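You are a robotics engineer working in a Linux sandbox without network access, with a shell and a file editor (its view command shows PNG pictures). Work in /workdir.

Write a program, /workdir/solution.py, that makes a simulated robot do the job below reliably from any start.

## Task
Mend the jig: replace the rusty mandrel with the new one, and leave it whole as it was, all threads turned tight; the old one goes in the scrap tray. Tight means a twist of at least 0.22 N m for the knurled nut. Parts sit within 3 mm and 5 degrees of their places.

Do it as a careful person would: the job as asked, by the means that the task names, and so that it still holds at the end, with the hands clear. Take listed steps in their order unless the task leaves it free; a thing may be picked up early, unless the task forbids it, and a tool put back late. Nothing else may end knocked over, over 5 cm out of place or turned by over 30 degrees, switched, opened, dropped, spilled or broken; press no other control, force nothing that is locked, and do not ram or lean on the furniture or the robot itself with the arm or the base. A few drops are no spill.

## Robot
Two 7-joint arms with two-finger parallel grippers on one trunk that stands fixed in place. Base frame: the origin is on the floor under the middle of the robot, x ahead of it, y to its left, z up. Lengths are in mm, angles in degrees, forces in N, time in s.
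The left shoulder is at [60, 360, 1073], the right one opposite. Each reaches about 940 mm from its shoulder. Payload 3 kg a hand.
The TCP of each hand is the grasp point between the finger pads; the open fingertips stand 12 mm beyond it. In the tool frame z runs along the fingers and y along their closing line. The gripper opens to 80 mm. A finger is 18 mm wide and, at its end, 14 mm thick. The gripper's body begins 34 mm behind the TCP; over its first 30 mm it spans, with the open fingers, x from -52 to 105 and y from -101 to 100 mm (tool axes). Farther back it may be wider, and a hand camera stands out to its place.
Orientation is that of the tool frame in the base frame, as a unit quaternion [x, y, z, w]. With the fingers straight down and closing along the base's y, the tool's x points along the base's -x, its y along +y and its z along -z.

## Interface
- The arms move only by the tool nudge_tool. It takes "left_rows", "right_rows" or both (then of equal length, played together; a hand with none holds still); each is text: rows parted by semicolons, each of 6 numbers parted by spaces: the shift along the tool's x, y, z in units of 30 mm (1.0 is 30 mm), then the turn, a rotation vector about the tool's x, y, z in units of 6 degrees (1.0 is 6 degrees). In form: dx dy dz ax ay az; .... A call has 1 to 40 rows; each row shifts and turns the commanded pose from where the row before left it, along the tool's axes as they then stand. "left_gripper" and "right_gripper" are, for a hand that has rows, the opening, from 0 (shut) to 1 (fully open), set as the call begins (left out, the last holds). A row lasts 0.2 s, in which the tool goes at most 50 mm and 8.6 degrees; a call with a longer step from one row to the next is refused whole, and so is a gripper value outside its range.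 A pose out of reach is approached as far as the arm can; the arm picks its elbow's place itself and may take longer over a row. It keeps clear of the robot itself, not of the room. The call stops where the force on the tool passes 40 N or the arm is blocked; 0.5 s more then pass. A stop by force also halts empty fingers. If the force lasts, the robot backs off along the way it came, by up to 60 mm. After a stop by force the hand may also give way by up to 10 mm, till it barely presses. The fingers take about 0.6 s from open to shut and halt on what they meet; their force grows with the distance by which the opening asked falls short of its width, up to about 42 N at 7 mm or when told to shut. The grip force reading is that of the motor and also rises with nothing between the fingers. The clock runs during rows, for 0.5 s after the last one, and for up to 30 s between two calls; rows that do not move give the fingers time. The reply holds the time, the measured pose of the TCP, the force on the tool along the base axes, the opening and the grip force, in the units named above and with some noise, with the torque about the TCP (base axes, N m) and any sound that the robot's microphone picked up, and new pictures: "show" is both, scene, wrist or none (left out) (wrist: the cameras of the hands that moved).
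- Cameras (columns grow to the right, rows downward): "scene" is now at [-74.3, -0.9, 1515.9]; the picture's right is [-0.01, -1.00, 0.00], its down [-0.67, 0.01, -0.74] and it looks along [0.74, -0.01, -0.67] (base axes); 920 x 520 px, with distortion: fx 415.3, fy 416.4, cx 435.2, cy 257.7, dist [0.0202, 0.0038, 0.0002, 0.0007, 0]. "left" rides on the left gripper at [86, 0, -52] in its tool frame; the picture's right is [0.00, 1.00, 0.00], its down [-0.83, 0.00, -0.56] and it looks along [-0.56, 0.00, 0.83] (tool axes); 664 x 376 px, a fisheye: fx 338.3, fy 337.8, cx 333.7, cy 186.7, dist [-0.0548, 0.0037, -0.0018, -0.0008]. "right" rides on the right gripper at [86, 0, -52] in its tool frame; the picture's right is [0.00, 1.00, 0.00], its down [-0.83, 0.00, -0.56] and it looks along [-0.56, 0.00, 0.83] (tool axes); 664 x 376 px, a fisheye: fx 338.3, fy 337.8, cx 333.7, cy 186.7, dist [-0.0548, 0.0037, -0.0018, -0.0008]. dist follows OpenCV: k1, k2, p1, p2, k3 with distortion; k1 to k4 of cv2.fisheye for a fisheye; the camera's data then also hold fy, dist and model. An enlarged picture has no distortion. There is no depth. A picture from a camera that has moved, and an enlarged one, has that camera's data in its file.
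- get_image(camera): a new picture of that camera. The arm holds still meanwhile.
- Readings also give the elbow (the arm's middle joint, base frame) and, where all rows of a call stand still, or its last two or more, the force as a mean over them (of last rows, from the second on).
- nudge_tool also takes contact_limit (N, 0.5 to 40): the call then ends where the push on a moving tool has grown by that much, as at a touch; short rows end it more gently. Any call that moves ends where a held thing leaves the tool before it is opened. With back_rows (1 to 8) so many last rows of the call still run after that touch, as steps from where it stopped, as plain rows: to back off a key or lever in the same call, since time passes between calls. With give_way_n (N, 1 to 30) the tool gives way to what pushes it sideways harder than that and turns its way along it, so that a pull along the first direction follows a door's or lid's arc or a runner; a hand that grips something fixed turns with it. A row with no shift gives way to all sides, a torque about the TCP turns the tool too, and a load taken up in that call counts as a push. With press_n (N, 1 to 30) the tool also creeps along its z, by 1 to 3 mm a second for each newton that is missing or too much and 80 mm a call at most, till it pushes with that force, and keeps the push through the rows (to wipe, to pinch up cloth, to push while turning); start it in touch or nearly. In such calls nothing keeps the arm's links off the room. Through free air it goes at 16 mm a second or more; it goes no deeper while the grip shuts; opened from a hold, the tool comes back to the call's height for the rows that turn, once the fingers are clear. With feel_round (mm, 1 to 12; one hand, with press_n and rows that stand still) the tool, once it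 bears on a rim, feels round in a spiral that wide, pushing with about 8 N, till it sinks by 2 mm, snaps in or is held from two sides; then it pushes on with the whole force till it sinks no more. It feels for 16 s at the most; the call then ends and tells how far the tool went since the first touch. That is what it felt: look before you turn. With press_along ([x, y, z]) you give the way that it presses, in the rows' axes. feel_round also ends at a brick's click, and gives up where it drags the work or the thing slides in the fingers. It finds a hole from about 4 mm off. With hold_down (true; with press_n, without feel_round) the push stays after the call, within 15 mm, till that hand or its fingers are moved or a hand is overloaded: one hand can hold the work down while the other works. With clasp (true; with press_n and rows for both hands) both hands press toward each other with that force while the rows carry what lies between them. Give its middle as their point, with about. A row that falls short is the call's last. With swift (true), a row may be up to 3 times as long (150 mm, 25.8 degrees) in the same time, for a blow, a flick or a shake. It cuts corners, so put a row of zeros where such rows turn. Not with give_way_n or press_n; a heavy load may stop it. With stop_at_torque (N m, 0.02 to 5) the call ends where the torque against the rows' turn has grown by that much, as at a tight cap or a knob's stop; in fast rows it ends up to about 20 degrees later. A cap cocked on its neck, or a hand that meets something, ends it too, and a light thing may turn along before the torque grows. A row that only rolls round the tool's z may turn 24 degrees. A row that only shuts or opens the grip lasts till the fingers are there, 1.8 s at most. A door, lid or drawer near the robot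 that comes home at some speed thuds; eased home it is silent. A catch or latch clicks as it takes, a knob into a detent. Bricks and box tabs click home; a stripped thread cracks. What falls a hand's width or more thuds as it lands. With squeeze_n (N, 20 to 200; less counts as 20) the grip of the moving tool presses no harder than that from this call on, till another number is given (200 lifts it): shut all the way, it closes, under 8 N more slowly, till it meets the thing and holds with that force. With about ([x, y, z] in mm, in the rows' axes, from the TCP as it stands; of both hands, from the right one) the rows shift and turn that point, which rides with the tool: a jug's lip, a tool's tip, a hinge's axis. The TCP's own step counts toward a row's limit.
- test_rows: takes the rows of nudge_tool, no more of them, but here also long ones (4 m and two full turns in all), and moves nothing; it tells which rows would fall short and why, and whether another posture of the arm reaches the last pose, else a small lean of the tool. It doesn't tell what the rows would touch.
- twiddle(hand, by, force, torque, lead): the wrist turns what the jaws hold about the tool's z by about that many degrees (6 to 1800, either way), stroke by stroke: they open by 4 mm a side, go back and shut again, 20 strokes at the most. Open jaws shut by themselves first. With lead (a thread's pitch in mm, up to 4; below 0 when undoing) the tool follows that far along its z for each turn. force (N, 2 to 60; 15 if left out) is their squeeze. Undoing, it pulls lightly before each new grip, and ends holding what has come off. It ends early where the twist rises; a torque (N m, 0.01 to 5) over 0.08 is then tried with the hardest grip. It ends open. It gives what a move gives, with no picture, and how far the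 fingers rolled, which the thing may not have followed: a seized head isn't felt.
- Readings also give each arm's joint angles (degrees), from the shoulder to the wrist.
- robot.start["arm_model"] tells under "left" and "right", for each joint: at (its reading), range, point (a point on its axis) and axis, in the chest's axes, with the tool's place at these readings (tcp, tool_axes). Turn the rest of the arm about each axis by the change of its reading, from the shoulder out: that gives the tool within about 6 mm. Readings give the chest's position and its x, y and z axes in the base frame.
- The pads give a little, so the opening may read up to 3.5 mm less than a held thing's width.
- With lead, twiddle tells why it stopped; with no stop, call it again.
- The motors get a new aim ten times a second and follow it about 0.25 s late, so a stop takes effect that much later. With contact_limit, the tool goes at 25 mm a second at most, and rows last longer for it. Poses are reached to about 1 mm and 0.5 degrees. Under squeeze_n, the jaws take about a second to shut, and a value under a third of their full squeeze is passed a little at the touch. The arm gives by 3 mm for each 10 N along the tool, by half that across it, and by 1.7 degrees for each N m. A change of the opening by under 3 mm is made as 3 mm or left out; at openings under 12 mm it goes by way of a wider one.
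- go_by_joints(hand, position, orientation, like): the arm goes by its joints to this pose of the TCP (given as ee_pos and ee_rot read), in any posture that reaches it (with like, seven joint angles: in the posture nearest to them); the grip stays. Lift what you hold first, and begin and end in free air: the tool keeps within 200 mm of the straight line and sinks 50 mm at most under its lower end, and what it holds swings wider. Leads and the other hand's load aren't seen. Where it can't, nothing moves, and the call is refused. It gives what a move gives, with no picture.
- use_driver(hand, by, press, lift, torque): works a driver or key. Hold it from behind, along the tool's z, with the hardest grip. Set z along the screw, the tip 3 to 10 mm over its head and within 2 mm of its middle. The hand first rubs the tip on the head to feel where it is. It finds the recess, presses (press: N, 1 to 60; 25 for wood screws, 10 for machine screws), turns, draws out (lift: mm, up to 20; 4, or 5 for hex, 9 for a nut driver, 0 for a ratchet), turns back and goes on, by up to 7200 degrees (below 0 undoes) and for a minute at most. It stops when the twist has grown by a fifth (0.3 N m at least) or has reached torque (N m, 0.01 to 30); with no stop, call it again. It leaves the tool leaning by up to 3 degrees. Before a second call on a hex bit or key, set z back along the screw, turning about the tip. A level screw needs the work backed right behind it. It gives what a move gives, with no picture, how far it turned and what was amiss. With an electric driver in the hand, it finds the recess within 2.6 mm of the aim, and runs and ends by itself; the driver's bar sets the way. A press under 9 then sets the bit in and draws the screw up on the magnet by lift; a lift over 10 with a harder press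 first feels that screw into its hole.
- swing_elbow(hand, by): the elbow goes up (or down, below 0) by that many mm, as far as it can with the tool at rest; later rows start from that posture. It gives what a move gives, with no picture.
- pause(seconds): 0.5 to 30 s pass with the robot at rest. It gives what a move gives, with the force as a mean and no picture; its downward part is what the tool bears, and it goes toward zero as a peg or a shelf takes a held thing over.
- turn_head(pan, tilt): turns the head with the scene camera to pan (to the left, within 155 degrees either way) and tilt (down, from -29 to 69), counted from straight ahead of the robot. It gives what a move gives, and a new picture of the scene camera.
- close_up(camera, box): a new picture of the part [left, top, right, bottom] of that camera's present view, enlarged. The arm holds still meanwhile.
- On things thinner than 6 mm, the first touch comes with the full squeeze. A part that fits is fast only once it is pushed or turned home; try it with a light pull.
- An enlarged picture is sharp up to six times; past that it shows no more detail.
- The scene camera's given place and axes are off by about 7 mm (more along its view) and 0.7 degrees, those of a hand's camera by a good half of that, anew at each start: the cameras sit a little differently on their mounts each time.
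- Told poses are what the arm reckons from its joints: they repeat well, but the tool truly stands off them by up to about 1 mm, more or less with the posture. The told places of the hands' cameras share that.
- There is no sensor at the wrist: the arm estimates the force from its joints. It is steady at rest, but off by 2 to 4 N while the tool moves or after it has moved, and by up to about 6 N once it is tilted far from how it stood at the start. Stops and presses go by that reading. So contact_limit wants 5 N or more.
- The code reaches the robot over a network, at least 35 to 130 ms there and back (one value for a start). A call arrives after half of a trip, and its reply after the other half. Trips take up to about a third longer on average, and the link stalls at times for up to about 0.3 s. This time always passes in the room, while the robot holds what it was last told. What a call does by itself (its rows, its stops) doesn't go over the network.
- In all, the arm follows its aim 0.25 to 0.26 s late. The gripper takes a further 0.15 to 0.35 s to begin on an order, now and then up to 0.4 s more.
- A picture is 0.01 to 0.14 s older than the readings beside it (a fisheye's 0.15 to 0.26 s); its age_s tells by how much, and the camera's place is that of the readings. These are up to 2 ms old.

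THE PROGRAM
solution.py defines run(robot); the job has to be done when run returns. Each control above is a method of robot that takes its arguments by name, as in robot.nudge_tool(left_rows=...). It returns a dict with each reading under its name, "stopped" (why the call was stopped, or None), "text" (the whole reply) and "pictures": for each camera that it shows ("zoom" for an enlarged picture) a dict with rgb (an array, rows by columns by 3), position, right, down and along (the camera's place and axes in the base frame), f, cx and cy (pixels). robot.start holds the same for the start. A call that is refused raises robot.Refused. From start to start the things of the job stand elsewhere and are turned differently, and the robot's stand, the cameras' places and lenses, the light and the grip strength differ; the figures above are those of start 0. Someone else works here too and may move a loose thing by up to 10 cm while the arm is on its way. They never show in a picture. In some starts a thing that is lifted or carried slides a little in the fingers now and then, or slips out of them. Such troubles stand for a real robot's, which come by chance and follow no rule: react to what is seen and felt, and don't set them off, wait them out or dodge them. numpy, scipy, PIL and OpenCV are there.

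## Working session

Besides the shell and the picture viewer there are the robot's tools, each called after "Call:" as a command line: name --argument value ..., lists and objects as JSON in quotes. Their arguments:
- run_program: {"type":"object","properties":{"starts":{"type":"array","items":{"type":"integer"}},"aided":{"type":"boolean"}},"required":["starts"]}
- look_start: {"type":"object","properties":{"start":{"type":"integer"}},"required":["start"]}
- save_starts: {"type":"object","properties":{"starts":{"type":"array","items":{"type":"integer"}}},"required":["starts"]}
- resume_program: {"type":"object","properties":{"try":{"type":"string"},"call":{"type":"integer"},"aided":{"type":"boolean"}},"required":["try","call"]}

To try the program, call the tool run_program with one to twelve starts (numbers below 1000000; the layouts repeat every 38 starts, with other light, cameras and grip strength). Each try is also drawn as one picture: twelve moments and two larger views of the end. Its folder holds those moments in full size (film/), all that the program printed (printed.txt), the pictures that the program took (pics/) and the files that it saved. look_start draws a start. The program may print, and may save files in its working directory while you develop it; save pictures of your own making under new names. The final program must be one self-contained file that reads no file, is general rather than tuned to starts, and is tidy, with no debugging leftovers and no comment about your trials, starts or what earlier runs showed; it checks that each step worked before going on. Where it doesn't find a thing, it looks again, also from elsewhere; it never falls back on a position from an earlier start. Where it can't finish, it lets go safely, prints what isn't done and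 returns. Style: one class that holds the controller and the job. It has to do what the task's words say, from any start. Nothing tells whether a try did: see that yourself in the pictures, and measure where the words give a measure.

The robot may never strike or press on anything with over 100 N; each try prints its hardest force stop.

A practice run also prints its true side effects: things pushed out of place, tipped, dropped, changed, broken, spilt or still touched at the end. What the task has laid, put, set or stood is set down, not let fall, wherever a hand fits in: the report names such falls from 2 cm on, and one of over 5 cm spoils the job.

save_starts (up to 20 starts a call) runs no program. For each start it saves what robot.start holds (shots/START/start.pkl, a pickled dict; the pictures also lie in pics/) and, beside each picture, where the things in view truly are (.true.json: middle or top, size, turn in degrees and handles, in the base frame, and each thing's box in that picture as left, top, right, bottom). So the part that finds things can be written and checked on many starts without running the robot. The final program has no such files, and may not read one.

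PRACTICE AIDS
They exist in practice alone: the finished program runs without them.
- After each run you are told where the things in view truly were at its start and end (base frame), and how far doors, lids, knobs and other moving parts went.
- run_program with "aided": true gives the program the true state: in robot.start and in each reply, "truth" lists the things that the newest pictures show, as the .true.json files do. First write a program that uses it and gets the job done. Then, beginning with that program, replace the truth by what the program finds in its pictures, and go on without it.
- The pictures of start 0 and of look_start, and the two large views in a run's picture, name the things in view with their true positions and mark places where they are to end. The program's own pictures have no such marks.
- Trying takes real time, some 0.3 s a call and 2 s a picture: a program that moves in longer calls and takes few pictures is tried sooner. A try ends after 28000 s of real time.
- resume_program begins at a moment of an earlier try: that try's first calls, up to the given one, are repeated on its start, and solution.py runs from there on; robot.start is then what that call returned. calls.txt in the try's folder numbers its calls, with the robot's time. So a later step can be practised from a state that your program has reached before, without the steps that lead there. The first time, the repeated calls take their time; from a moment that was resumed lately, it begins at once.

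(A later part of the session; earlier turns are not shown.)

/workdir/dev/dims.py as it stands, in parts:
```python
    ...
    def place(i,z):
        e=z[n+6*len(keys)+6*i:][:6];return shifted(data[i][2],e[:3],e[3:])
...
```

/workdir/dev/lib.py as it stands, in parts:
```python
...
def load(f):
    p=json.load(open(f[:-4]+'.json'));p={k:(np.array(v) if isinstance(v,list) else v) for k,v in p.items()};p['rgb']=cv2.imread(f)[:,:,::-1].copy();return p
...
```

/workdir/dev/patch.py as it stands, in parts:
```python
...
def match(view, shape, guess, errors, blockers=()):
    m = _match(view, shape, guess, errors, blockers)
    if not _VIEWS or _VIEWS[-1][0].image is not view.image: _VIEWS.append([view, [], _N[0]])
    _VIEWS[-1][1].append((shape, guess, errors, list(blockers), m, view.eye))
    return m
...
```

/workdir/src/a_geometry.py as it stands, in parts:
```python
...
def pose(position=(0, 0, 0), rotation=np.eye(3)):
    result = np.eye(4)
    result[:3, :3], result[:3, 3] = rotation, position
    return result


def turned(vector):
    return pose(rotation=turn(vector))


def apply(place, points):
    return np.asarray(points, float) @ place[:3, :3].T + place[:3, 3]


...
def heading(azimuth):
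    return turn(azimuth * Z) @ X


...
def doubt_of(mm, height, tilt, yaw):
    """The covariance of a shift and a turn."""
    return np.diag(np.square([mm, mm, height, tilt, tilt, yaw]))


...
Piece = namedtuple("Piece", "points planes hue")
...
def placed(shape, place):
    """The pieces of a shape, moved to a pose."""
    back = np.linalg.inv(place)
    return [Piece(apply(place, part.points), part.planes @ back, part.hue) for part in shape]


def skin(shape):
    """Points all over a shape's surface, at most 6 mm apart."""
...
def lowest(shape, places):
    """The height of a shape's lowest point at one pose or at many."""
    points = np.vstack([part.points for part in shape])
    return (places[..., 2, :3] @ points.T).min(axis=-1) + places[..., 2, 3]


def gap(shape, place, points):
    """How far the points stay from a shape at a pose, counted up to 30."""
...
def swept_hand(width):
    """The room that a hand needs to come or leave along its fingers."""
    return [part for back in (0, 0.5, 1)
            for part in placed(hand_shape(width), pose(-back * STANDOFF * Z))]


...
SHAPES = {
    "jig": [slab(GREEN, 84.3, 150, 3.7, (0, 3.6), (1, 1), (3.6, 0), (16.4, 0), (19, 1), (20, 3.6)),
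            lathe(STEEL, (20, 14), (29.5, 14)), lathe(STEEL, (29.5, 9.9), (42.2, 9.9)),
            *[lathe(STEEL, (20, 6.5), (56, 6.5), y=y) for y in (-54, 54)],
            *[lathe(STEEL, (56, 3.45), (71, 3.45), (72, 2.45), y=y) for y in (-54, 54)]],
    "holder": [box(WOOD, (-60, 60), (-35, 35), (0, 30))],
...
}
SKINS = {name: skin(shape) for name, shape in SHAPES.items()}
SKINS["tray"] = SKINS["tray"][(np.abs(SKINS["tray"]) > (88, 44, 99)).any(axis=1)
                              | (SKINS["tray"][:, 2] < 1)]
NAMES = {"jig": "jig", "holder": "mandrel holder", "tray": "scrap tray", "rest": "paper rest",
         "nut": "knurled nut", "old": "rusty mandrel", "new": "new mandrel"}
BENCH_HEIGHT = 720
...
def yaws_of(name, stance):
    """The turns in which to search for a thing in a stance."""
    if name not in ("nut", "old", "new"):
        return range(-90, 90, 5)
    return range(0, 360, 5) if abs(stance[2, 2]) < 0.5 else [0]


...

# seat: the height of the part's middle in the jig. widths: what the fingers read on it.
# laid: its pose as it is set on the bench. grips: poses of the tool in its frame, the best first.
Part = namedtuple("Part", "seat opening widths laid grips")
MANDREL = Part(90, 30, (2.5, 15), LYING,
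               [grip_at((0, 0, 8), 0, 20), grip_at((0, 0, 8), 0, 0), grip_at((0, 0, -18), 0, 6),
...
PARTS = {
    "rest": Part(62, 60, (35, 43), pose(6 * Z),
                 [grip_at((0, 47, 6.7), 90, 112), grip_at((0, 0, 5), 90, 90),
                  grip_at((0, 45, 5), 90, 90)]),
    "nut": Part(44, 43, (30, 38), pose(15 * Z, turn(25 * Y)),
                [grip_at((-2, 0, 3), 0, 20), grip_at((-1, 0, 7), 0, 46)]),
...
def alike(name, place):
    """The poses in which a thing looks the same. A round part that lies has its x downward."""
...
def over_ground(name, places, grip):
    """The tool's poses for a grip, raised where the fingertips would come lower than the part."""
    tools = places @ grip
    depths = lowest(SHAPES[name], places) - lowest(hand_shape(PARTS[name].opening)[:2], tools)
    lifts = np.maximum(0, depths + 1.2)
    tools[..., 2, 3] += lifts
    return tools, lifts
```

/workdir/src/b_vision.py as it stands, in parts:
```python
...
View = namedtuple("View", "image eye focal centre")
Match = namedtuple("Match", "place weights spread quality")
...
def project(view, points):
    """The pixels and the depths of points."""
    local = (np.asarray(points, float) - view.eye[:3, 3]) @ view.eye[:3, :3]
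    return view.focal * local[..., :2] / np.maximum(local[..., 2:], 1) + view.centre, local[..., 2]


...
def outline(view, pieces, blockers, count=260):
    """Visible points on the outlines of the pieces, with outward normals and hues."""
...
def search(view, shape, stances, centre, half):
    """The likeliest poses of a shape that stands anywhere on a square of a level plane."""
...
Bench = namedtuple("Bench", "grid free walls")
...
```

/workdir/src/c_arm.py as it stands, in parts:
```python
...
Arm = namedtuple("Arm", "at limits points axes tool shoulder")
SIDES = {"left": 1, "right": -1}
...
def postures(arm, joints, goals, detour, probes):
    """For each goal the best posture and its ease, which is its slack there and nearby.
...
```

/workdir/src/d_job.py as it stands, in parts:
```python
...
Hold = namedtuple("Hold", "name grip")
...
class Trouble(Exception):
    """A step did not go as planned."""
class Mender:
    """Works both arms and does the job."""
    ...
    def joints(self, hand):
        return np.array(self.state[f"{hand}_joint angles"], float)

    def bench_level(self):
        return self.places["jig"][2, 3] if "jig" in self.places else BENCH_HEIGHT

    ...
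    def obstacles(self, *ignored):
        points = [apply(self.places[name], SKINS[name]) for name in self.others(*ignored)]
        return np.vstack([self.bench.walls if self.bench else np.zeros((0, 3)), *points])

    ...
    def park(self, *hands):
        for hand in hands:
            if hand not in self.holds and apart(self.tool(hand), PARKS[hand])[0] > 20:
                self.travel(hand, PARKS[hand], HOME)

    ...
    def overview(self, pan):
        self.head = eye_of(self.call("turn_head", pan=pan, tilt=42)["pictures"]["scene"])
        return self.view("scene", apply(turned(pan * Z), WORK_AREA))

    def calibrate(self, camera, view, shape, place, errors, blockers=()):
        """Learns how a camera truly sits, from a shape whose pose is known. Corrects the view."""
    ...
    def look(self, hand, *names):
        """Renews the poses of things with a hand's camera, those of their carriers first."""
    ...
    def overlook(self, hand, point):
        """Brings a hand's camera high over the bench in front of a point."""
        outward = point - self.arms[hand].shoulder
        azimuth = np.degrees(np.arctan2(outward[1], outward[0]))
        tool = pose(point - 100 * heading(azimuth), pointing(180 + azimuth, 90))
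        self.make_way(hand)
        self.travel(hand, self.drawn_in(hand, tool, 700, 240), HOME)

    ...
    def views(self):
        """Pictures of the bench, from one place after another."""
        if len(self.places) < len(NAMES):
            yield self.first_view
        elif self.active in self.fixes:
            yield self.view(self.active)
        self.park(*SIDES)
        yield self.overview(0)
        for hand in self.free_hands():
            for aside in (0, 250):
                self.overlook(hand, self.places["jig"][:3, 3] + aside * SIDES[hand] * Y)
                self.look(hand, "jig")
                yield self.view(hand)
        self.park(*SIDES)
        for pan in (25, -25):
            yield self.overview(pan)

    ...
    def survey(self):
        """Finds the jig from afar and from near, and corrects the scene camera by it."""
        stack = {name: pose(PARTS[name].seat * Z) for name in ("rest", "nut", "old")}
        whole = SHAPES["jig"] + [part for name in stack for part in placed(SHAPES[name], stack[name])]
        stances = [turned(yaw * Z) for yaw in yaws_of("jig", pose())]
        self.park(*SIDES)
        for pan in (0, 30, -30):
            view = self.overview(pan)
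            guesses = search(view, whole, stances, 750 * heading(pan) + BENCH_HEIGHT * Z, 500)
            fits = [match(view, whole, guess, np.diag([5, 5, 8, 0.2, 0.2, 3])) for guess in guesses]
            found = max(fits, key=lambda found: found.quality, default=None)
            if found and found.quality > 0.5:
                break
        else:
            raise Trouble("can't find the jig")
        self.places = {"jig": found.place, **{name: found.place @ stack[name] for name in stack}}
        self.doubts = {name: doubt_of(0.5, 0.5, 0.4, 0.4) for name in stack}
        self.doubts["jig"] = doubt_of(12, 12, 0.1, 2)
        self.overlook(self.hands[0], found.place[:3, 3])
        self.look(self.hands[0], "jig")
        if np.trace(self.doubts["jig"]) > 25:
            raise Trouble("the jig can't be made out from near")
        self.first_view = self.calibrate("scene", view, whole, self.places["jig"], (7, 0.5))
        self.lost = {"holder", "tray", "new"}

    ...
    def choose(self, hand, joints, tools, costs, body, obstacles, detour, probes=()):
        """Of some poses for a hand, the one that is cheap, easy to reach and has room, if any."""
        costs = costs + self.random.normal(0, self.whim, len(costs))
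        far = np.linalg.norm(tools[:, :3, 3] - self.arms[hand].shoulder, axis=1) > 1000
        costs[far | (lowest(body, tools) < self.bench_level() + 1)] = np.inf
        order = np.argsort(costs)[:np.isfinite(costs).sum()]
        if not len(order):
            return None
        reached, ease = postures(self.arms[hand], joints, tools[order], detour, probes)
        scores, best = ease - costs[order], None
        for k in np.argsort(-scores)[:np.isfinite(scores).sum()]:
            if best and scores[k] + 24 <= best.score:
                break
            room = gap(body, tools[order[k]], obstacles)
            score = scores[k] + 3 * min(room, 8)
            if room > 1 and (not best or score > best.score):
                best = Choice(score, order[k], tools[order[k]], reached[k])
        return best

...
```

```bash
cd /workdir; cat dev/patch.py; cat dev/build.sh; cat dev/mock.py; ls runs/024_start22; cat runs/024_start22/log.txt | head -60
```

```text
# ---- development only
import pickle as _pk, time as _time, traceback as _tb, glob as _glob, os as _os
np.set_printoptions(precision=1, suppress=True, linewidth=200)
_T = {}; _LOG = []; _N = [0]; _t0 = _time.time(); _M = []; _VIEWS = []
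_TN = {v: k for k, v in NAMES.items()}
def _log(*a):
    _LOG.append(f"{_N[0]:3d} {_M[0].state['time_s']:6.1f} " + " ".join(str(x) for x in a))
def _flush():
    open("log.txt", "w").write("\n".join(_LOG) + "\n")
class _Robot:
    def __init__(s, r): s._r = r; s.start = r.start; s.Refused = r.Refused
    def __getattr__(s, k):
        def f(**kw):
            try: r = getattr(s._r, k)(**kw)
            except s._r.Refused as e:
                _log("REFUSED", k, e); raise
            _N[0] += 1
            for t in r.get("truth") or []:
                if t.get("name") in _TN and "centre" in t: _T[_TN[t["name"]]] = (t, _N[0])
            extra = [l[:160] for l in r["text"].split("\n") if not l.startswith(("left", "right", "time_s", "chest", "head", "taken", "stops so", "every row")) and "times;" not in l and l]
            h = "left" if "left_rows" in kw or kw.get("hand") == "left" else "right" if "right_rows" in kw or kw.get("hand") == "right" else None
            if k in ("nudge_tool", "go_by_joints"):
                o = {a: (round(b, 2) if isinstance(b, float) else b) for a, b in kw.items() if not a.endswith("rows") and a not in ("position", "orientation", "like", "hand", "press_along")}
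                _log("  ", k[:5], h[0], kw.get(h + "_rows", "").count(";") + 1, o or "", "->", np.array(r[h + "_ee_pos"]), "w", r[h + "_grip_width"], "F", np.array(r[h + "_contact_force"]), "q", np.round(r[h + "_joint angles"]).astype(int), *extra)
            elif extra: _log("  ", k, *extra)
            return r
        return f
def _err(name, place):
    if name not in _T or _T[name][1] < _N[0]: return ""
    t = _T[name][0]; mid = {"holder": 15, "tray": 15}.get(name, 0)
    return f"err {place[:3, 3] + mid * Z - np.array(t['centre'])} true yaw {t['yaw']} tilt {t['tilt']}"
_match = match
def match(view, shape, guess, errors, blockers=()):
    m = _match(view, shape, guess, errors, blockers)
    if not _VIEWS or _VIEWS[-1][0].image is not view.image: _VIEWS.append([view, [], _N[0]])
    _VIEWS[-1][1].append((shape, guess, errors, list(blockers), m, view.eye))
    return m
def _save_views(keep=1):
    while len(_VIEWS) > keep:
        view, items, n = _VIEWS.pop(0)
        raw = np.clip(np.exp(view.image) - 14.5, 0, 255).astype(np.uint8); im = raw[:, :, ::-1].copy()
        for k, (shape, guess, errors, blockers, m, eye) in enumerate(items):
            v = view._replace(eye=eye)
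            for u in project(v, outline(v, placed(shape, m.place), blockers, 120)[0])[0]:
                cv2.circle(im, tuple(int(round(x * 16)) for x in u), 14, (255, 0, 255) if m.quality > .55 else (0, 255, 255), -1, cv2.LINE_AA, 4)
        cv2.putText(im, f"{n} " + " ".join(f"{i[4].quality:.2f}" for i in items[:12]), (4, 22), 0, 0.7, (0, 255, 255), 2)
        cv2.imwrite(f"v{n:03d}.jpg", im)
        _pk.dump((cv2.imencode(".png", raw)[1], view.focal, view.centre, [([tuple(p) for p in s], g, e, [tuple(p) for p in b], tuple(m), eye) for s, g, e, b, m, eye in items]), open(f"v{n:03d}.pkl", "wb"))
def _wrap(name, after=None, before=None):
    f = getattr(Mender, name)
    def g(self, *a, **k):
        t = _time.time(); c = before(self, *a) if before else None
        r = f(self, *a, **k)
        if after: after(self, r, _time.time() - t, c, *a)
        return r
    setattr(Mender, name, g)
def _dir(R):
    z = R[:3, 2]; x = R[:3, 0]
    return f"z{np.round(z * 100).astype(int)} x{np.round(x * 100).astype(int)}"
def _after_locate(s, r, t, c, view, name, guesses, doubt, least):
    qs = [round(float(i[4].quality), 2) for i in _VIEWS[-1][1][-len(guesses):]] if len(guesses) else []
    p = s.places.get(name)
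    _log("locate", name, "OK" if r else "FAIL", qs, *([p[:3, 3], "tilt %.1f yaw %.1f" % (np.degrees(np.arccos(min(1, p[2, 2]))), np.degrees(np.arctan2(p[1, 0], p[0, 0]))), "moved", apart(c, p) if c is not None else "", "sd", np.sqrt(np.diag(s.doubts[name])), _err(name, p)] if r else [_T[name][0]["centre"] if name in _T else ""]))
    _save_views()
_wrap("locate", _after_locate, lambda s, v, n, *a: s.places.get(n))
_wrap("calibrate", lambda s, r, t, c, cam, *a: _log("calibrate", cam, round(_VIEWS[-1][1][-1][4].quality, 2), s.fixes[cam][:3, 3], turn_vector(s.fixes[cam][:3, :3])))
_wrap("plan_pick", lambda s, r, t, c, name, *a: _log("plan_pick", name, r and (round(r.score), r.hand, [i for i, g in enumerate(PARTS[name].grips) if g is r.grip], _dir(r.place @ r.grip), r.joints.round().astype(int)), "%.1fs" % t))
_wrap("plan_held", lambda s, r, t, c, name, goals: _log("plan_held", name, r and (round(r.score), round(goals[r.index][0]), r.tool[:3, 3], _dir(r.tool), r.joints.round().astype(int)), "%.1fs" % t))
_wrap("face_nut", lambda s, r, t, c: _log("face_nut", r))
_wrap("resists", lambda s, r, t, c, *a: _log("resists", r))
_wrap("gauge_nut", lambda s, r, t, c, *a: _log("gauge", round(r, 1)))
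def _state(s):
    d = {k: v for k, v in s.__dict__.items() if k != "robot"}
    d["state"] = {k: v for k, v in s.state.items() if k not in ("pictures", "truth")}
    d["arms"] = {h: tuple(a) for h, a in s.arms.items()}; d["holds"] = {h: tuple(a) for h, a in s.holds.items()}
    d["first_view"] = s.first_view and (np.float16(s.first_view[0]), *s.first_view[1:]); d["bench"] = s.bench and (np.float32(s.bench[0]), *s.bench[1:])
    d["lenses"] = {k: {**v, "rgb": np.zeros(v["rgb"].shape[:2] + (0,))} for k, v in s.lenses.items()}
    return d
def _restore(d, robot=None):
    s = Mender.__new__(Mender); s.__dict__.update(d); s.robot = robot
    s.arms = {h: Arm(*a) for h, a in d["arms"].items()}; s.holds = {h: Hold(*a) for h, a in d["holds"].items()}
    s.first_view = d["first_view"] and View(np.float32(d["first_view"][0]), *d["first_view"][1:]); s.bench = d["bench"] and Bench(np.float64(d["bench"][0]), *d["bench"][1:])
    return s
_attempt = Mender.attempt
def _att(s, action):
    name = getattr(action, "__name__", "?")
    if name == "<lambda>": name = str([c for c in action.__code__.co_consts if isinstance(c, str)]) + str(action.__code__.co_names)
    _log("=====", name, "real %d" % (_time.time() - _t0))
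    if name != "recover": _pk.dump(_state(s), open(f"s{_N[0]:03d}.pkl", "wb"))
    def act():
        try: action()
        except (Trouble, s.robot.Refused) as e:
            _log("TROUBLE", e); raise
    try: return _attempt(s, act)
    finally: _flush()
Mender.attempt = _att
def run(robot):
    try:
        if robot.start["time_s"] > 0:
            m = _restore(_pk.load(open(f"/workdir/runs/{RESUME[0]}/s{RESUME[1]:03d}.pkl", "rb")), _Robot(robot)); _N[0] = RESUME[1]
        else: m = Mender(_Robot(robot))
        _M.append(m); m.mend(); _log("END real %d" % (_time.time() - _t0))
    except Exception:
        print(_tb.format_exc()[-900:]); _log(_tb.format_exc())
    finally:
        _save_views(0); _flush()
#!/bin/bash
# build.sh            : final file;  build.sh dev [run call] : with logging
cd /workdir; cat src/a_geometry.py src/b_vision.py src/c_arm.py src/d_job.py > solution.py
if [ "$1" = dev ]; then cat dev/patch.py >> solution.py; [ -n "$2" ] && echo "RESUME = ('$2', $3)" >> solution.py; fi
python -c "import ast;ast.parse(open('/workdir/solution.py').read())" && wc -l solution.py
"""Kinematic stand-in for the robot, to test planning without pictures."""
import sys,pickle,time,io,contextlib,os
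sys.path.insert(0,'/workdir/dev')
exec(''.join(open(f'/workdir/src/{n}.py').read() for n in('a_geometry','b_vision','c_arm','d_job')))
with contextlib.redirect_stdout(io.StringIO()): from lay import L
np.set_printoptions(precision=0,suppress=True,linewidth=170)
class Fake:
    class Refused(Exception): pass
    def __init__(s,n):
        s.start=pickle.load(open(f'/workdir/shots/{n}/start.pkl','rb'));s.st={k:v for k,v in s.start.items()};s.st['text']='';s.st['stopped']=None
        s.arms={h:arm_of(s.start,h) for h in SIDES};s.m=None;s.sw=0;s.minslack=99;s.verbose=False
    def T(s,h): return pose(s.st[h+'_ee_pos'],Rotation.from_quat(s.st[h+'_ee_rot']).as_matrix())
    def way(s,h,rows,check=True):
        T=s.T(h);q=np.array(s.st[h+'_joint angles'],float)[None];out=[]
        for r in rows.split(';'):
            v=np.array(r.split(),float)
            if check: assert np.linalg.norm(v[:3])*30<=50 and np.linalg.norm(v[3:])*6<=8.6,v
            T=T@pose(v[:3]*30,turn(v[3:]*6));q,sl=inverse(s.arms[h],T,q,1 if check else 3);out.append((T,q[0],sl[0]))
        assert len(out)<=40
        return out
    def put(s,h,T,q):
        s.st[h+'_ee_pos']=T[:3,3];s.st[h+'_ee_rot']=Rotation.from_matrix(T[:3,:3]).as_quat();s.st[h+'_joint angles']=q
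    def nudge_tool(s,**k):
        h='left' if 'left_rows' in k else 'right';w=s.way(h,k[h+'_rows']);s.st['time_s']+=.2*len(w)+.6
        for T,q,sl in w:
            if sl<0: break
            s.put(h,T,q);s.minslack=min(s.minslack,sl)
        if h+'_gripper' in k:
            g=k[h+'_gripper']*80
            if g==0:
                p=s.T(h)[:3,3];n=min(PARTS,key=lambda n:np.linalg.norm(apply(s.m.places[n],SKINS[n])-p,axis=1).mean() if 0 else min(np.linalg.norm(apply(s.m.places[n],gr[:3,3])-p) for gr in PARTS[n].grips));g=np.mean(PARTS[n].widths)
            s.st[h+'_grip_width']=g
        if 'feel_round' in k: s.put(h,shifted(s.T(h),-18*Z),s.st[h+'_joint angles'])
        return s.st
    def test_rows(s,**k):
        h='left' if 'left_rows' in k else 'right'
        return {'text':'every row is in reach' if min(x[2] for x in s.way(h,k[h+'_rows'],False))>=0 else 'short'}
    def go_by_joints(s,hand,position,orientation,like):
        T=pose(position,Rotation.from_quat(orientation).as_matrix());q,sl=inverse(s.arms[hand],T,np.array([like],float),30)
        if sl[0]<0: raise s.Refused('no posture')
        s.put(hand,T,q[0]);s.sw+=1;s.st['time_s']+=4
        if hand in s.m.holds: s.m.note('SWITCH-HELD')
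        return s.st
    def pause(s,seconds): s.st['time_s']+=seconds;return s.st
def dirs(T): z=T[:3,2];return 'az%d dip%d up%d'%(np.degrees(np.arctan2(z[1],z[0])),np.degrees(np.arcsin(-z[2])),100*T[2,0])
class Mock(Mender):
    def note(s,*a): s.notes.append(' '.join(map(str,a)))
    def setup(s,n):
        s.notes=[];s.n=n;s.robot.m=s;s.looks=0;s.hook=None
    def survey(s):
        T=L[s.n];J=pose(np.r_[(T.get('knurled nut') or T['paper rest'])['centre'][:2],720]);s.park(*SIDES)
        s.places={'jig':J,**{k:J@pose(PARTS[k].seat*Z) for k in('rest','nut','old')}}
        t=T['new mandrel'];s.places['new']=pose(t['centre']);d=heading(t['yaw']+90);d*=np.sign(d[0])
        s.places['holder']=pose(np.array(t['centre'])-78*Z+30*d,turn((t['yaw']+90)*Z))
        t=T.get('scrap tray') or dict(centre=J[:3,3]+(20,260,15),yaw=-90);s.places['tray']=pose(np.array(t['centre'])-15*Z,turn((t['yaw']+90)*Z))
        s.doubts={k:doubt_of(1,1,1,1) for k in s.places};s.first_view=True;s.overlook('left',J[:3,3])
    def map_bench(s):
        J=s.places['jig'][:3,3];t=np.arange(0,1080,CELL);grid=J*(1,0,1)+(-540,540,0)+t[None,:,None]*X-t[:,None,None]*Y
        free=(grid[...,0]>J[0]-188)&(grid[...,0]<J[0]+165)&(grid[...,1]<480)&(grid[...,1]>-530)
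        w=[(J[0]+165,J[1]+y,720+z) for y in range(-70,300,8) for z in range(10,260,20)]+[(x,485,720+z) for x in range(560,900,8) for z in range(10,260,20)]
        s.bench=Bench(grid,np.uint8(free),np.array(w,float))
    def look(s,hand,*names): s.looks+=1;s.call('pause',seconds=.7)
    def roll(s,hand,az,sense,count):
        super().roll(hand,az,sense,1);s.places['nut']=shifted(s.places['nut'],((6 if sense>0 else 0)-s.rise('nut'))*Z);s.robot.st['time_s']+=count*1.7
    def resists(s,h,a): super().resists(h,a);return True
    def check(s): s.park(*SIDES);s.checked=True
    def face_nut(s): r=super().face_nut();s.note('nut',r[0][0],r[1]);return r
    def grasp(s,h,n,T): super().grasp(h,n,T);s.note(n,h[0],dirs(T))
    def release(s,h,p):
        n=s.holds[h].name;s.note('->',(p[:2,3]-s.places['jig'][:2,3]).astype(int),dirs(s.tool(h)) if n in('old','rest') else '','|');super().release(h,p)
def trial(n):
    t=time.time();r=Fake(n);m=Mock(r);m.setup(n);o=io.StringIO()
    with contextlib.redirect_stdout(o): m.mend()
    print(n,'%ds cpu %ds sw %d slack %d looks %d:'%(r.st['time_s'],time.time()-t,r.sw,r.minslack,m.looks),*m.notes,o.getvalue().replace('The jig is mended, and the rusty mandrel lies in the scrap tray.\n','').replace('\n',' / '),flush=True)
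if __name__=='__main__':
    for n in map(int,sys.argv[1:]): trial(n)
calls.txt
film
film.png
log.txt
pics
printed.txt
s000.pkl
s013.pkl
s023.pkl
s024.pkl
s025.pkl
s026.pkl
s027.pkl
s028.pkl
solution.py
v006.jpg
v006.pkl
v011.jpg
v011.pkl
v013.jpg
v013.pkl
v020.jpg
v020.pkl
v022.jpg
v022.pkl
  0    0.0 ===== survey real 0
  2    0.0    nudge l 11  -> [ 449.9  380.1 1019.5] w 80.0 F [-0.1 -0.4  1.6] q [  0 -24  -3 151  -2  52  -2]
  4    2.9    nudge r 11  -> [ 449.9 -379.8 1020.1] w 80.0 F [-1.1  0.3 -0.4] q [  0 -24  -3 151  -2  53  -2]
  8    6.9    nudge l 17  -> [658.5  -5.1 962.4] w 80.0 F [-0.7  0.6  0.2] q [21 33 13 88 -8 60  5]
  9   15.4    nudge l 1 {'left_gripper': 0.57} -> [658.5  -4.9 962.4] w 46.0 F [-0.5  0.7  0.4] q [21 33 13 88 -8 60  5]
 11   17.7 calibrate left 0.75 [3.4 0.2 5.4] [ 0.1 -0.1 -0.1]
 13   19.4 locate jig OK [0.57] [783.4 -81.  719.4] tilt 0.1 yaw -0.2 moved [22.   0.3] sd [0.2 0.2 0.3 0.1 0.2 0.1] 
 13   19.4 calibrate scene 0.74 [ -4.    4.3 -10.2] [-0.5 -0.4  0. ]
 13   19.4 ===== find_lost real 27
 13   19.4 locate holder OK [0.99, 0.52, 0.49, 0.99, 0.43, 0.42] [ 684.4 -208.3  719.3] tilt 0.2 yaw -32.3 moved  sd [0.7 0.2 0.6 0.2 0.2 0.2] err [-2.6 -0.3 -0.7] true yaw -122.0 tilt 0
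 13   19.4 locate tray OK [1.0, 0.33, 0.33, 1.0, 0.3, 0.33] [757.  209.6 719.4] tilt 0.1 yaw 12.4 moved  sd [0.7 0.2 0.6 0.2 0.1 0.1] err [-1.   0.6 -0.6] true yaw -77.0 tilt 0
 13   19.4 locate new OK [0.86, 0.27] [ 658.3 -192.   795.7] tilt 0.6 yaw -32.3 moved  sd [1.2 0.3 1.2 0.2 0.6 3. ] err [-2.7  0.  -2.3] true yaw -122.0 tilt 0
 13   19.4 ===== map_bench real 36
 13   19.4 ===== ['rest']('lay',) real 37
 13   19.4 plan_pick rest (71, 'right', [0], 'z[  0  37 -93] x[  0 -93 -37]', array([  7,  58,  11,  74,  18,  45, -90])) 1.0s
 15   19.4    nudge l 17  -> [ 449.3  380.5 1021.2] w 46.0 F [ 0.4 -1.7  0. ] q [  0 -24  -2 152  -2  53  -2]
 17   33.3    nudge r 23  -> [ 783.7 -173.6  893.1] w 80.0 F [-2.1 -0.4  0.2] q [  4  46   9  79  19  53 -91]
 18   38.6    nudge r 1 {'right_gripper': 0.57} -> [ 783.6 -173.5  893.2] w 46.0 F [-2.2 -0.3  0.2] q [  4  46   9  79  19  53 -91]
 20   40.9 calibrate right 0.82 [ 1.9  1.1 -0.7] [-0. -0.  0.]
 22   42.5 locate jig OK [0.98] [784.2 -81.2 719.8] tilt 0.3 yaw 0.1 moved [0.9 0.4] sd [0.1 0.2 0.2 0.1 0.1 0.1] 
 22   42.5 locate rest OK [0.91] [784.3 -81.3 781.8] tilt 0.3 yaw -179.9 moved [0.4 0.1] sd [0.  0.3 0.2 0.1 0.3 0.1] err [-0.7 -1.3 -0.2] true yaw -90.0 tilt 0
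 22   42.5 plan_pick rest None 0.1s
 22   42.5 plan_pick rest None 0.1s
 22   42.5 TROUBLE no hand can take the paper rest
 22   42.5 ===== recover real 59
 23   46.1 ===== ['rest']('lay',) real 61
 23   46.1 plan_pick rest None 0.2s
 23   46.1 plan_pick rest None 0.2s
 23   46.1 TROUBLE no hand can take the paper rest
 23   46.1 ===== recover real 62
 24   49.2 ===== ['rest']('lay',) real 64
 24   49.2 plan_pick rest None 0.2s
 24   49.2 plan_pick rest None 0.2s
 24   49.2 TROUBLE no hand can take the paper rest
 24   49.2 ===== recover real 64
 25   52.4 ===== ['rest']('lay',) real 66
 25   52.4 plan_pick rest None 0.2s
 25   52.4 plan_pick rest None 0.2s
 25   52.4 TROUBLE no hand can take the paper rest
 25   52.4 ===== recover real 67
 26   55.5 ===== ['rest']('lay',) real 68
 26   55.5 plan_pick rest None 0.2s
 26   55.5 plan_pick rest None 0.2s
 26   55.5 TROUBLE no hand can take the paper rest
 26   55.5 ===== recover real 69
 27   58.6 ===== ['rest']('lay',) real 71
 27   58.6 plan_pick rest None 0.2s
 27   58.6 plan_pick rest None 0.2s
 27   58.6 TROUBLE no hand can take the paper rest
 27   58.6 ===== recover real 71
 28   61.8 ===== []('park', 'SIDES') real 74
 30   61.8    nudge r 23  -> [ 449.4 -379.1 1019.5] w 46.0 F [-1.2 -1.2 -0.7] q [  1 -24  -4 152  -2  52  -2]
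 30   67.1 END real 77
```

```bash
cd /workdir; cat > dev/off.py <<'EOF'
"""Offline access to saved states."""
import sys,pickle,time
exec(''.join(open(f'/workdir/src/{n}.py').read() for n in('a_geometry','b_vision','c_arm','d_job')))
np.set_printoptions(precision=1,suppress=True,linewidth=200)
def restore(run,n,robot=None):
    d=pickle.load(open(f'/workdir/runs/{run}/s{n:03d}.pkl','rb'))
    s = Mender.__new__(Mender); s.__dict__.update(d); s.robot = robot
    s.arms = {h: Arm(*a) for h, a in d["arms"].items()}; s.holds = {h: Hold(*a) for h, a in d["holds"].items()}
    s.first_view = d["first_view"] and View(np.float32(d["first_view"][0]), *d["first_view"][1:]); s.bench = d["bench"] and Bench(np.float64(d["bench"][0]), *d["bench"][1:])
    return s
def loadview(run,n):
    png,f,c,items=pickle.load(open(f'/workdir/runs/{run}/v{n}.pkl' if isinstance(n,str) else f'/workdir/runs/{run}/v{n:03d}.pkl','rb'))
    raw=cv2.imdecode(png,1);im=np.log(np.float32(raw)+15)
    out=[]
    for s,g,e,b,m,eye in items: out.append((View(im,eye,f,c),[Piece(*p) for p in s],g,e,[Piece(*p) for p in b],Match(*m)))
    return raw,out
def draw(raw,view,shape,place,blockers=(),col=(255,0,255),im=None):
    im=raw[:,:,::-1].copy() if im is None else im
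    for u in project(view,outline(view,placed(shape,place),blockers,200)[0])[0]:
        cv2.circle(im,tuple(int(round(x*16)) for x in u),14,col,-1,cv2.LINE_AA,4)
    return im
EOF
cat > dev/d1.py <<'EOF'
exec(open('/workdir/dev/off.py').read())
m=restore('024_start22',23)
name='rest'
frames=np.array(alike(name,m.places[name]));obs=m.obstacles()
for g in PARTS[name].grips:
    tools,lifts=over_ground(name,frames,g)
    print(lifts,[round(gap(swept_hand(60),t,obs),1) for t in tools])
    for h in SIDES: print(h,postures(m.arms[h],m.joints(h),tools,3,())[1])
for n in m.places: print(n,[round(gap(swept_hand(60),t,apply(m.places[n],SKINS[n])),1) for t in over_ground(name,frames,PARTS[name].grips[0])[0]])
print(m.places)
EOF
OMP_NUM_THREADS=1 python dev/d1.py
```

```text
[ 0.   0.2 14.2 14.5] [np.float64(6.4), np.float64(8.0), np.float64(-31.1), np.float64(-31.8)]
left [-inf 14.9 -inf -inf]
right [ 25. -inf -inf -inf]
[ 0.   0.  10.1 10.1] [np.float64(-31.5), np.float64(-31.5), np.float64(-30.0), np.float64(-30.0)]
left [-inf -inf -inf -inf]
right [25.  19.7 -inf -inf]
[ 0.   0.   9.9 10.2] [np.float64(-9.9), np.float64(-10.9), np.float64(-29.8), np.float64(-30.2)]
left [-inf -inf -inf -inf]
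right [25.  10.6 -inf -inf]
jig [np.float64(23.5), np.float64(23.5), np.float64(-31.1), np.float64(-31.8)]
rest [np.float64(10.0), np.float64(10.0), np.float64(10.0), np.float64(10.0)]
nut [np.float64(19.2), np.float64(19.2), np.float64(17.2), np.float64(16.5)]
old [np.float64(8.1), np.float64(8.0), np.float64(10.8), np.float64(10.1)]
holder [np.float64(30.0), np.float64(30.0), np.float64(-15.1), np.float64(30.0)]
tray [np.float64(30.0), np.float64(30.0), np.float64(30.0), np.float64(30.0)]
new [np.float64(21.3), np.float64(30.0), np.float64(15.3), np.float64(30.0)]
{'jig': array([[  1. ,  -0. ,   0. , 784.2],
       [  0. ,   1. ,   0. , -81.2],
       [ -0. ,  -0. ,   1. , 719.8],
       [  0. ,   0. ,   0. ,   1. ]]), 'rest': array([[ -1. ,   0. ,   0. , 784.3],
       [ -0. ,  -1. ,   0. , -81.3],
       [  0. ,   0. ,   1. , 781.8],
       [  0. ,   0. ,   0. ,   1. ]]), 'nut': array([[  1. ,  -0. ,   0. , 784.3],
       [  0. ,   1. ,   0. , -81. ],
       [ -0. ,  -0. ,   1. , 763.8],
       [  0. ,   0. ,   0. ,   1. ]]), 'old': array([[  1. ,  -0. ,   0. , 784.4],
       [  0. ,   1. ,   0. , -80.8],
       [ -0. ,  -0. ,   1. , 809.8],
       [  0. ,   0. ,   0. ,   1. ]]), 'holder': array([[   0.8,    0.5,    0. ,  684.4],
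       [  -0.5,    0.8,   -0. , -208.3],
       [  -0. ,   -0. ,    1. ,  719.3],
       [   0. ,    0. ,    0. ,    1. ]]), 'tray': array([[  1. ,  -0.2,  -0. , 757. ],
       [  0.2,   1. ,   0. , 209.6],
       [  0. ,  -0. ,   1. , 719.4],
       [  0. ,   0. ,   0. ,   1. ]]), 'new': array([[   0.8,    0.5,    0. ,  658.3],
       [  -0.5,    0.8,   -0. , -192. ],
       [  -0. ,    0. ,    1. ,  795.7],
       [   0. ,    0. ,    0. ,    1. ]])}
```

```bash
cd /workdir; cat > dev/d2.py <<'EOF'
exec(open('/workdir/dev/off.py').read())
import glob
for r in ('024_start0','024_start2'):
    print(sorted(glob.glob(f'/workdir/runs/{r}/v*.pkl'))[:6])
ims=[]
for r,n in (('024_start0',13),('024_start2',13)):
    raw,items=loadview(r,n)
    v,s,g,e,b,m=items[0]
    print(raw.shape,m.quality,m.place[:3,3],g[:3,3])
    im=draw(raw,v,s,m.place,b);ims.append(im)
h=max(i.shape[0] for i in ims)
cv2.imwrite('/workdir/tmp_a.png',np.hstack([np.pad(i,((0,h-i.shape[0]),(0,0),(0,0))) for i in ims]))
EOF
OMP_NUM_THREADS=1 python dev/d2.py; head -20 runs/024_start0/log.txt
```

```text
['/workdir/runs/024_start0/v006.pkl', '/workdir/runs/024_start0/v011.pkl', '/workdir/runs/024_start0/v013.pkl', '/workdir/runs/024_start0/v018.pkl', '/workdir/runs/024_start0/v022.pkl', '/workdir/runs/024_start0/v027.pkl']
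['/workdir/runs/024_start2/v006.pkl', '/workdir/runs/024_start2/v011.pkl', '/workdir/runs/024_start2/v013.pkl', '/workdir/runs/024_start2/v018.pkl', '/workdir/runs/024_start2/v022.pkl', '/workdir/runs/024_start2/v027.pkl']
(664, 664, 3) 0.5 [784.4 -32.2 720.1] [800.  -20.  718.3]
(664, 664, 3) 0.5297029702970297 [736.4 -31.8 720. ] [756.  -32.7 722.9]
  0    0.0 ===== survey real 0
  2    0.0    nudge l 10  -> [ 450.4  379.9 1020. ] w 80.1 F [ 0.  -1.4 -0.2] q [  3 -24  -6 151  -3  52   0]
  4    2.8    nudge r 9  -> [ 449.5 -380.2 1020. ] w 80.1 F [-0.1 -0.2 -0.3] q [  0 -24  -3 151  -2  52  -2]
  8    6.6    nudge l 16  -> [682.4  39.8 957.2] w 80.1 F [-1.  -1.6 -1.8] q [21 33  8 88 -5 59  3]
  9   15.2    nudge l 1 {'left_gripper': 0.57} -> [682.3  40.  957.1] w 46.0 F [-1.  -1.3 -1.9] q [21 33  8 88 -5 59  3]
 11   17.8 calibrate left 0.75 [ 1.8 -3.4 -0.2] [ 0.  -0.   0.1]
 13   19.6 locate jig FAIL [0.5] 
 13   19.6 TROUBLE the jig can't be made out from near
 13   19.6 ===== recover real 26
 14   22.9 ===== survey real 28
 16   22.9    nudge l 16  -> [ 449.7  380.  1019.5] w 46.0 F [-0.1 -1.7 -1.3] q [  2 -24  -5 151  -2  52  -1]
 20   28.1    nudge l 16  -> [682.2  39.9 958.1] w 46.0 F [ 0.8  0.3 -1.6] q [20 33  9 88 -6 59  3]
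 22   37.8 locate jig FAIL [0.51] 
 22   37.8 TROUBLE the jig can't be made out from near
 22   37.8 ===== recover real 48
 23   41.2 ===== survey real 50
 25   41.2    nudge l 16  -> [ 450.   380.3 1021.8] w 46.0 F [ 1.  -1.5 -0.9] q [  3 -24  -6 151  -3  53  -1]
 29   46.3    nudge l 16  -> [684.8  41.7 959.5] w 46.0 F [ 0.6 -1.7 -1.8] q [21 33  8 88 -5 59  4]
 31   56.2 locate jig FAIL [0.52] 
 31   56.2 TROUBLE the jig can't be made out from near
```

View /workdir/tmp_a.png

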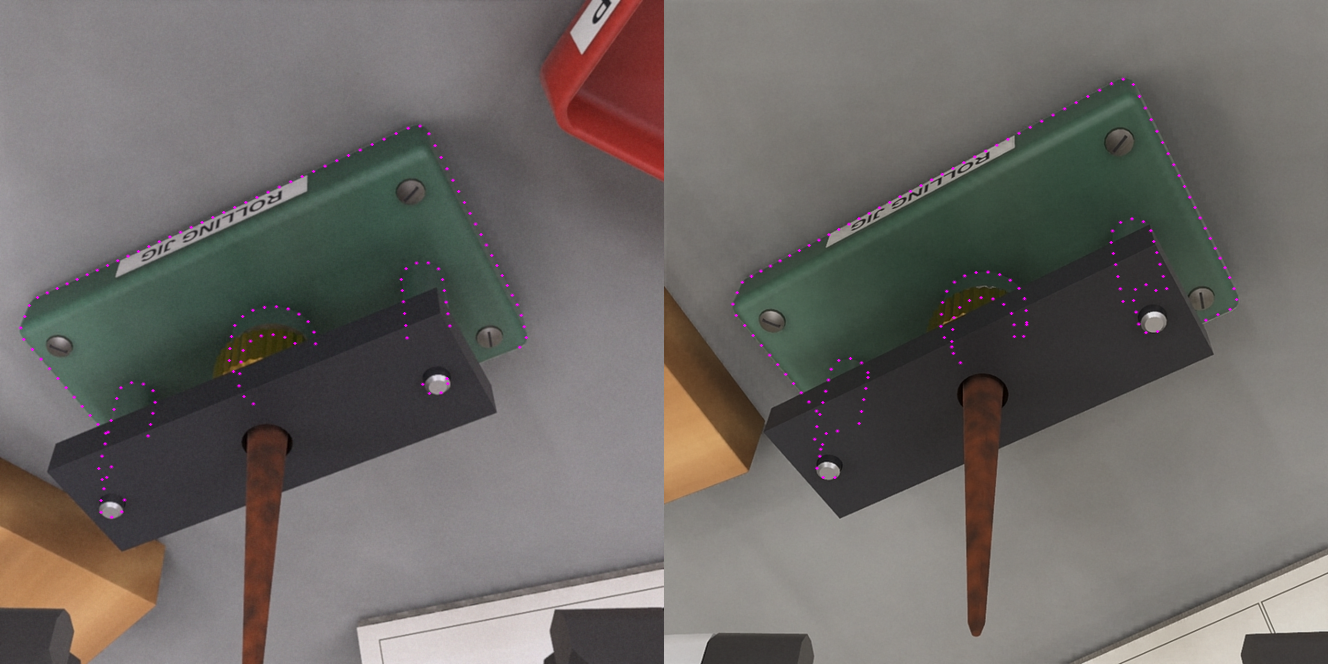

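```bash
cd /workdir; python - <<'EOF'
import re
def sub(f,a,b):
    s=open(f).read(); assert s.count(a)==1,(f,a,s.count(a)); open(f,'w').write(s.replace(a,b))
A='src/a_geometry.py';D='src/d_job.py'
sub(A,'''SKINS = {name: skin(shape)''','''SEATS = {"rest": 62, "nut": 44, "old": 90, "new": 90}    # the heights of the parts' middles
STACK = {name: pose(SEATS[name] * Z) for name in ("rest", "nut", "old")}
SHAPES["whole"] = sum((placed(SHAPES[name], STACK[name]) for name in STACK), SHAPES["jig"])
SKINS = {name: skin(shape)''')
sub(A,'''NAMES = {"jig": "jig", "holder": "mandrel holder", "tray": "scrap tray", "rest": "paper rest",
         "nut": "knurled nut", "old": "rusty mandrel", "new": "new mandrel"}''','''NAMES = {"whole": "jig", "jig": "jig", "holder": "mandrel holder", "tray": "scrap tray",
         "rest": "paper rest", "nut": "knurled nut", "old": "rusty mandrel", "new": "new mandrel"}''')
sub(A,'''# seat: the height of the part's middle in the jig. widths: what the fingers read on it.
# laid: its pose as it is set on the bench. grips: poses of the tool in its frame, the best first.
Part = namedtuple("Part", "seat opening widths laid grips")
MANDREL = Part(90, 30,''','''# widths: what the fingers read on the part. laid: its pose as it is set on the bench.
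# grips: poses of the tool in its frame, the best first.
Part = namedtuple("Part", "opening widths laid grips")
MANDREL = Part(30,''')
sub(A,'Part(62, 60,','Part(60,');sub(A,'Part(44, 43,','Part(43,')
s=open(D).read();s=re.sub(r'PARTS\[(name|"nut")\]\.seat',r'SEATS[\1]',s);open(D,'w').write(s)
sub(D,'''        if len(self.places) < len(NAMES):''','''        if not self.bench:''')
a=open(D).read();i=a.index('        stack = {name: pose(');j=a.index('    def map_bench')
a=a[:i]+'''        whole, stances = SHAPES["whole"], [turned(yaw * Z) for yaw in yaws_of("jig", pose())]
        self.park(*SIDES)
        for pan in (0, 30, -30):
            view = self.overview(pan)
            guesses = search(view, whole, stances, 750 * heading(pan) + BENCH_HEIGHT * Z, 500)
            fits = [match(view, whole, guess, np.diag([5, 5, 8, 0.2, 0.2, 3])) for guess in guesses]
            found = max(fits, key=lambda found: found.quality, default=None)
            if found and found.quality > 0.5:
                break
        else:
            raise Trouble("can't find the jig")
        self.places, self.doubts = {"whole": found.place}, {"whole": doubt_of(12, 12, 0.1, 2)}
        self.lost = set()
        self.overlook(self.hands[0], found.place[:3, 3])
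        self.look(self.hands[0], "whole")
        jig = self.places["whole"]
        self.first_view = self.calibrate("scene", view, whole, jig, (7, 0.5))
        self.places = {"jig": jig, **{name: jig @ STACK[name] for name in STACK}}
        self.doubts = {name: doubt_of(0.5, 0.5, 0.2, 0.4) for name in self.places}
        self.lost = {"holder", "tray", "new"}

'''+a[j:]
open(D,'w').write(a)
sub(D,'''        costs[far | (lowest(body, tools) < self.bench_level() + 1)] = np.inf''','''        low = lowest(body, tools) < np.minimum(lowest(body[:2], tools), self.bench_level() + 3) - 1
        costs[far | low] = np.inf''')
P='dev/patch.py'
sub(P,'''        raw = np.clip(''','''        n = f"{n:03d}" + ("b" if _os.path.exists(f"v{n:03d}.jpg") else "")
        raw = np.clip(''')
sub(P,'cv2.imwrite(f"v{n:03d}.jpg"','cv2.imwrite(f"v{n}.jpg"');sub(P,'open(f"v{n:03d}.pkl"','open(f"v{n}.pkl"')
sub('dev/mock.py','PARTS[k].seat','SEATS[k]')
EOF
grep -n "\.seat\b[^(]" src/*.py; dev/build.sh dev; OMP_NUM_THREADS=1 python dev/mock.py 0
```

```text
1571 solution.py
0 357s cpu 12s sw 2 slack 22 looks 31: rest l az-90 dip68 up-37 -> [-124 -182] az-90 dip68 up-37 | nut l -8 nut l az-8 dip20 up93 old r az0 dip20 up93 -> [-156   90] az89 dip66 up-40 | new r az-64 dip20 up93 -> [0 0]  | -> [0 0]  | nut l -6 old l az89 dip86 up-6 -> [ 10 203] az34 dip86 up-6 | rest l az-90 dip68 up-37 -> [0 0] az-90 dip67 up-37 | 
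```

Call:
run_program --starts '[0,2,16,22]' --aided true

```text
start 0: the program ran to its end; ended at 2116 s after 1161 calls; force stops 24, the hardest at 40 N; side effects: none; picture: runs/025_start0/film.png
truly, at the start (base frame, mm): new mandrel middle [802.0, -197.0, 798.0], turned -68.0 degrees; paper rest middle [785.0, -30.0, 782.0], turned -90.0 degrees; knurled nut middle [785.0, -30.0, 764.0], turned -90.0 degrees; rusty mandrel middle [785.0, -30.0, 810.0], turned -90.0 degrees; scrap tray top [795.0, 173.0, 724.0], turned -55.0 degrees; scrap tray middle [795.0, 173.0, 735.0], turned -55.0 degrees; mandrel holder middle [830.0, -185.0, 735.0], turned -68.0 degrees
truly, at the end (base frame, mm): new mandrel middle [785.0, -30.0, 810.0], turned -47.0 degrees; paper rest middle [659.0, -213.0, 726.0], turned -90.0 degrees; knurled nut middle [785.0, -30.0, 764.0], turned 49.0 degrees; rusty mandrel middle [624.0, 63.0, 726.0], turned 179.0 degrees; scrap tray top [795.0, 173.0, 724.0], turned -55.0 degrees; top plate middle [680.0, 580.0, 732.0], turned -90.0 degrees
210 s: the right hand did not get to its goal (it fell short)
218 s: it found no way there; nothing moved
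653 s: the nut does not come tight
947 s: the nut does not come tight
1234 s: the nut does not come tight
1520 s: the nut does not come tight
1818 s: the nut does not come tight
2101 s: the nut does not come tight
Not done, and what depends on it: tighten the nut.

start 2: the program ran to its end; ended at 1842 s after 1021 calls; force stops 11, the hardest at 40 N; side effects: none; picture: runs/025_start2/film.png
truly, at the start (base frame, mm): new mandrel middle [655.0, -162.0, 798.0], turned -95.0 degrees; paper rest middle [735.0, -30.0, 782.0], turned -90.0 degrees; knurled nut middle [735.0, -30.0, 764.0], turned -90.0 degrees; rusty mandrel middle [735.0, -30.0, 810.0], turned -90.0 degrees; scrap tray top [767.0, 250.0, 724.0], turned -88.0 degrees; mandrel holder middle [685.0, -165.0, 735.0], turned -95.0 degrees; scrap tray middle [767.0, 250.0, 735.0], turned -88.0 degrees
truly, at the end (base frame, mm): new mandrel middle [735.0, -31.0, 810.0], turned -107.0 degrees; paper rest middle [709.0, 124.0, 726.0], turned 0.0 degrees; knurled nut middle [735.0, -30.0, 764.0], turned 8.0 degrees; rusty mandrel middle [595.0, 140.0, 726.0], turned -180.0 degrees; scrap tray top [767.0, 250.0, 724.0], turned -88.0 degrees; top plate middle [630.0, 580.0, 732.0], turned -90.0 degrees; mandrel holder middle [685.0, -165.0, 735.0], turned -95.0 degrees; catch tray middle [745.0, 535.0, 731.0], turned -90.0 degrees; thumb nut middle [605.0, 687.0, 728.0], turned -90.0 degrees; scrap tray middle [767.0, 250.0, 735.0], turned -88.0 degrees
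613 s: the nut does not come tight
905 s: the nut does not come tight
1075 s: the left hand did not get to its goal (it fell short)
1363 s: the nut does not come tight
1652 s: the nut does not come tight
1830 s: the left hand did not get to its goal (stopped in row 3 (left hand): the force on the tool passed its limit at 40 N (the readings are from after the stop); the commanded pose is now the measured one)
Not done, and what depends on it: tighten the nut.

start 16: the program ran to its end; ended at 899 s after 507 calls; force stops 4, the hardest at 40 N; side effects: none; picture: runs/025_start16/film.png
truly, at the start (base frame, mm): new mandrel middle [808.0, -273.0, 798.0], turned -73.0 degrees; paper rest middle [735.0, -30.0, 782.0], turned -90.0 degrees; knurled nut middle [735.0, -30.0, 764.0], turned -90.0 degrees; rusty mandrel middle [735.0, -30.0, 810.0], turned -90.0 degrees; scrap tray top [658.0, -165.0, 724.0], turned -144.0 degrees; scrap tray middle [658.0, -165.0, 735.0], turned -144.0 degrees
truly, at the end (base frame, mm): new mandrel middle [735.0, -30.0, 810.0], turned -54.0 degrees; paper rest middle [740.0, 172.0, 726.0], turned -90.0 degrees; knurled nut middle [735.0, -30.0, 764.0], turned 50.0 degrees; rusty mandrel middle [646.0, -158.0, 730.0], turned 53.0 degrees; scrap tray top [657.0, -170.0, 724.0], turned -143.0 degrees; top plate middle [630.0, 580.0, 732.0], turned -90.0 degrees; scrap tray middle [657.0, -170.0, 735.0], turned -143.0 degrees; catch tray middle [745.0, 535.0, 731.0], turned -90.0 degrees; thumb nut middle [605.0, 687.0, 728.0], turned -90.0 degrees
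194 s: it found no way there; nothing moved
200 s: it found no way there; nothing moved
206 s: it found no way there; nothing moved
212 s: it found no way there; nothing moved
419 s: the left hand did not get to its goal (it fell short)
486 s: the left hand did not get to its goal (it fell short)
600 s: the left hand did not get to its goal (it fell short)
659 s: the left hand did not get to its goal (it fell short)
823 s: the left hand did not get to its goal (it fell short)
885 s: the left hand did not get to its goal (it fell short)
Not done, and what depends on it: tighten the nut.

start 22: the program ran to its end; ended at 936 s after 558 calls; force stops 8, the hardest at 41 N; side effects: none; picture: runs/025_start22/film.png
truly, at the start (base frame, mm): new mandrel middle [661.0, -192.0, 798.0], turned -122.0 degrees; paper rest middle [785.0, -80.0, 782.0], turned -90.0 degrees; knurled nut middle [785.0, -80.0, 764.0], turned -90.0 degrees; rusty mandrel middle [785.0, -80.0, 810.0], turned -90.0 degrees; scrap tray top [758.0, 209.0, 724.0], turned -77.0 degrees; scrap tray middle [758.0, 209.0, 735.0], turned -77.0 degrees; mandrel holder middle [687.0, -208.0, 735.0], turned -122.0 degrees; top plate middle [680.0, 530.0, 732.0], turned -90.0 degrees; catch tray middle [795.0, 485.0, 731.0], turned -90.0 degrees
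truly, at the end (base frame, mm): new mandrel middle [857.0, -67.0, 738.0], turned -147.0 degrees; paper rest middle [849.0, -308.0, 726.0], turned -137.0 degrees; knurled nut middle [785.0, -80.0, 764.0], turned -9.0 degrees; rusty mandrel middle [785.0, -81.0, 810.0], turned -56.0 degrees; scrap tray top [758.0, 209.0, 724.0], turned -77.0 degrees; top plate middle [680.0, 530.0, 732.0], turned -90.0 degrees; mandrel holder middle [687.0, -208.0, 735.0], turned -122.0 degrees; thumb nut middle [655.0, 637.0, 728.0], turned -90.0 degrees
371 s: the new mandrel is not where it was expected
556 s: the left hand did not get to its goal (stopped in row 3 (left hand): the force on the tool passed its limit at 41 N (the readings are from after the stop); the commanded pose is now the measured one)
673 s: the left hand did not get to its goal (it fell short)
734 s: the left hand did not get to its goal (stopped in row 2 (left hand): the force on the tool passed its limit at 40 N (the readings are from after the stop); the commanded pose is now the measured one)
798 s: the left hand did not get to its goal (it fell short)
858 s: the left hand did not get to its goal (it fell short)
921 s: the left hand did not get to its goal (stopped in row 2 (left hand): the force on the tool passed its limit at 40 N (the readings are from after the stop); the commanded pose is now the measured one)
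Not done, and what depends on it: tighten the nut.
```

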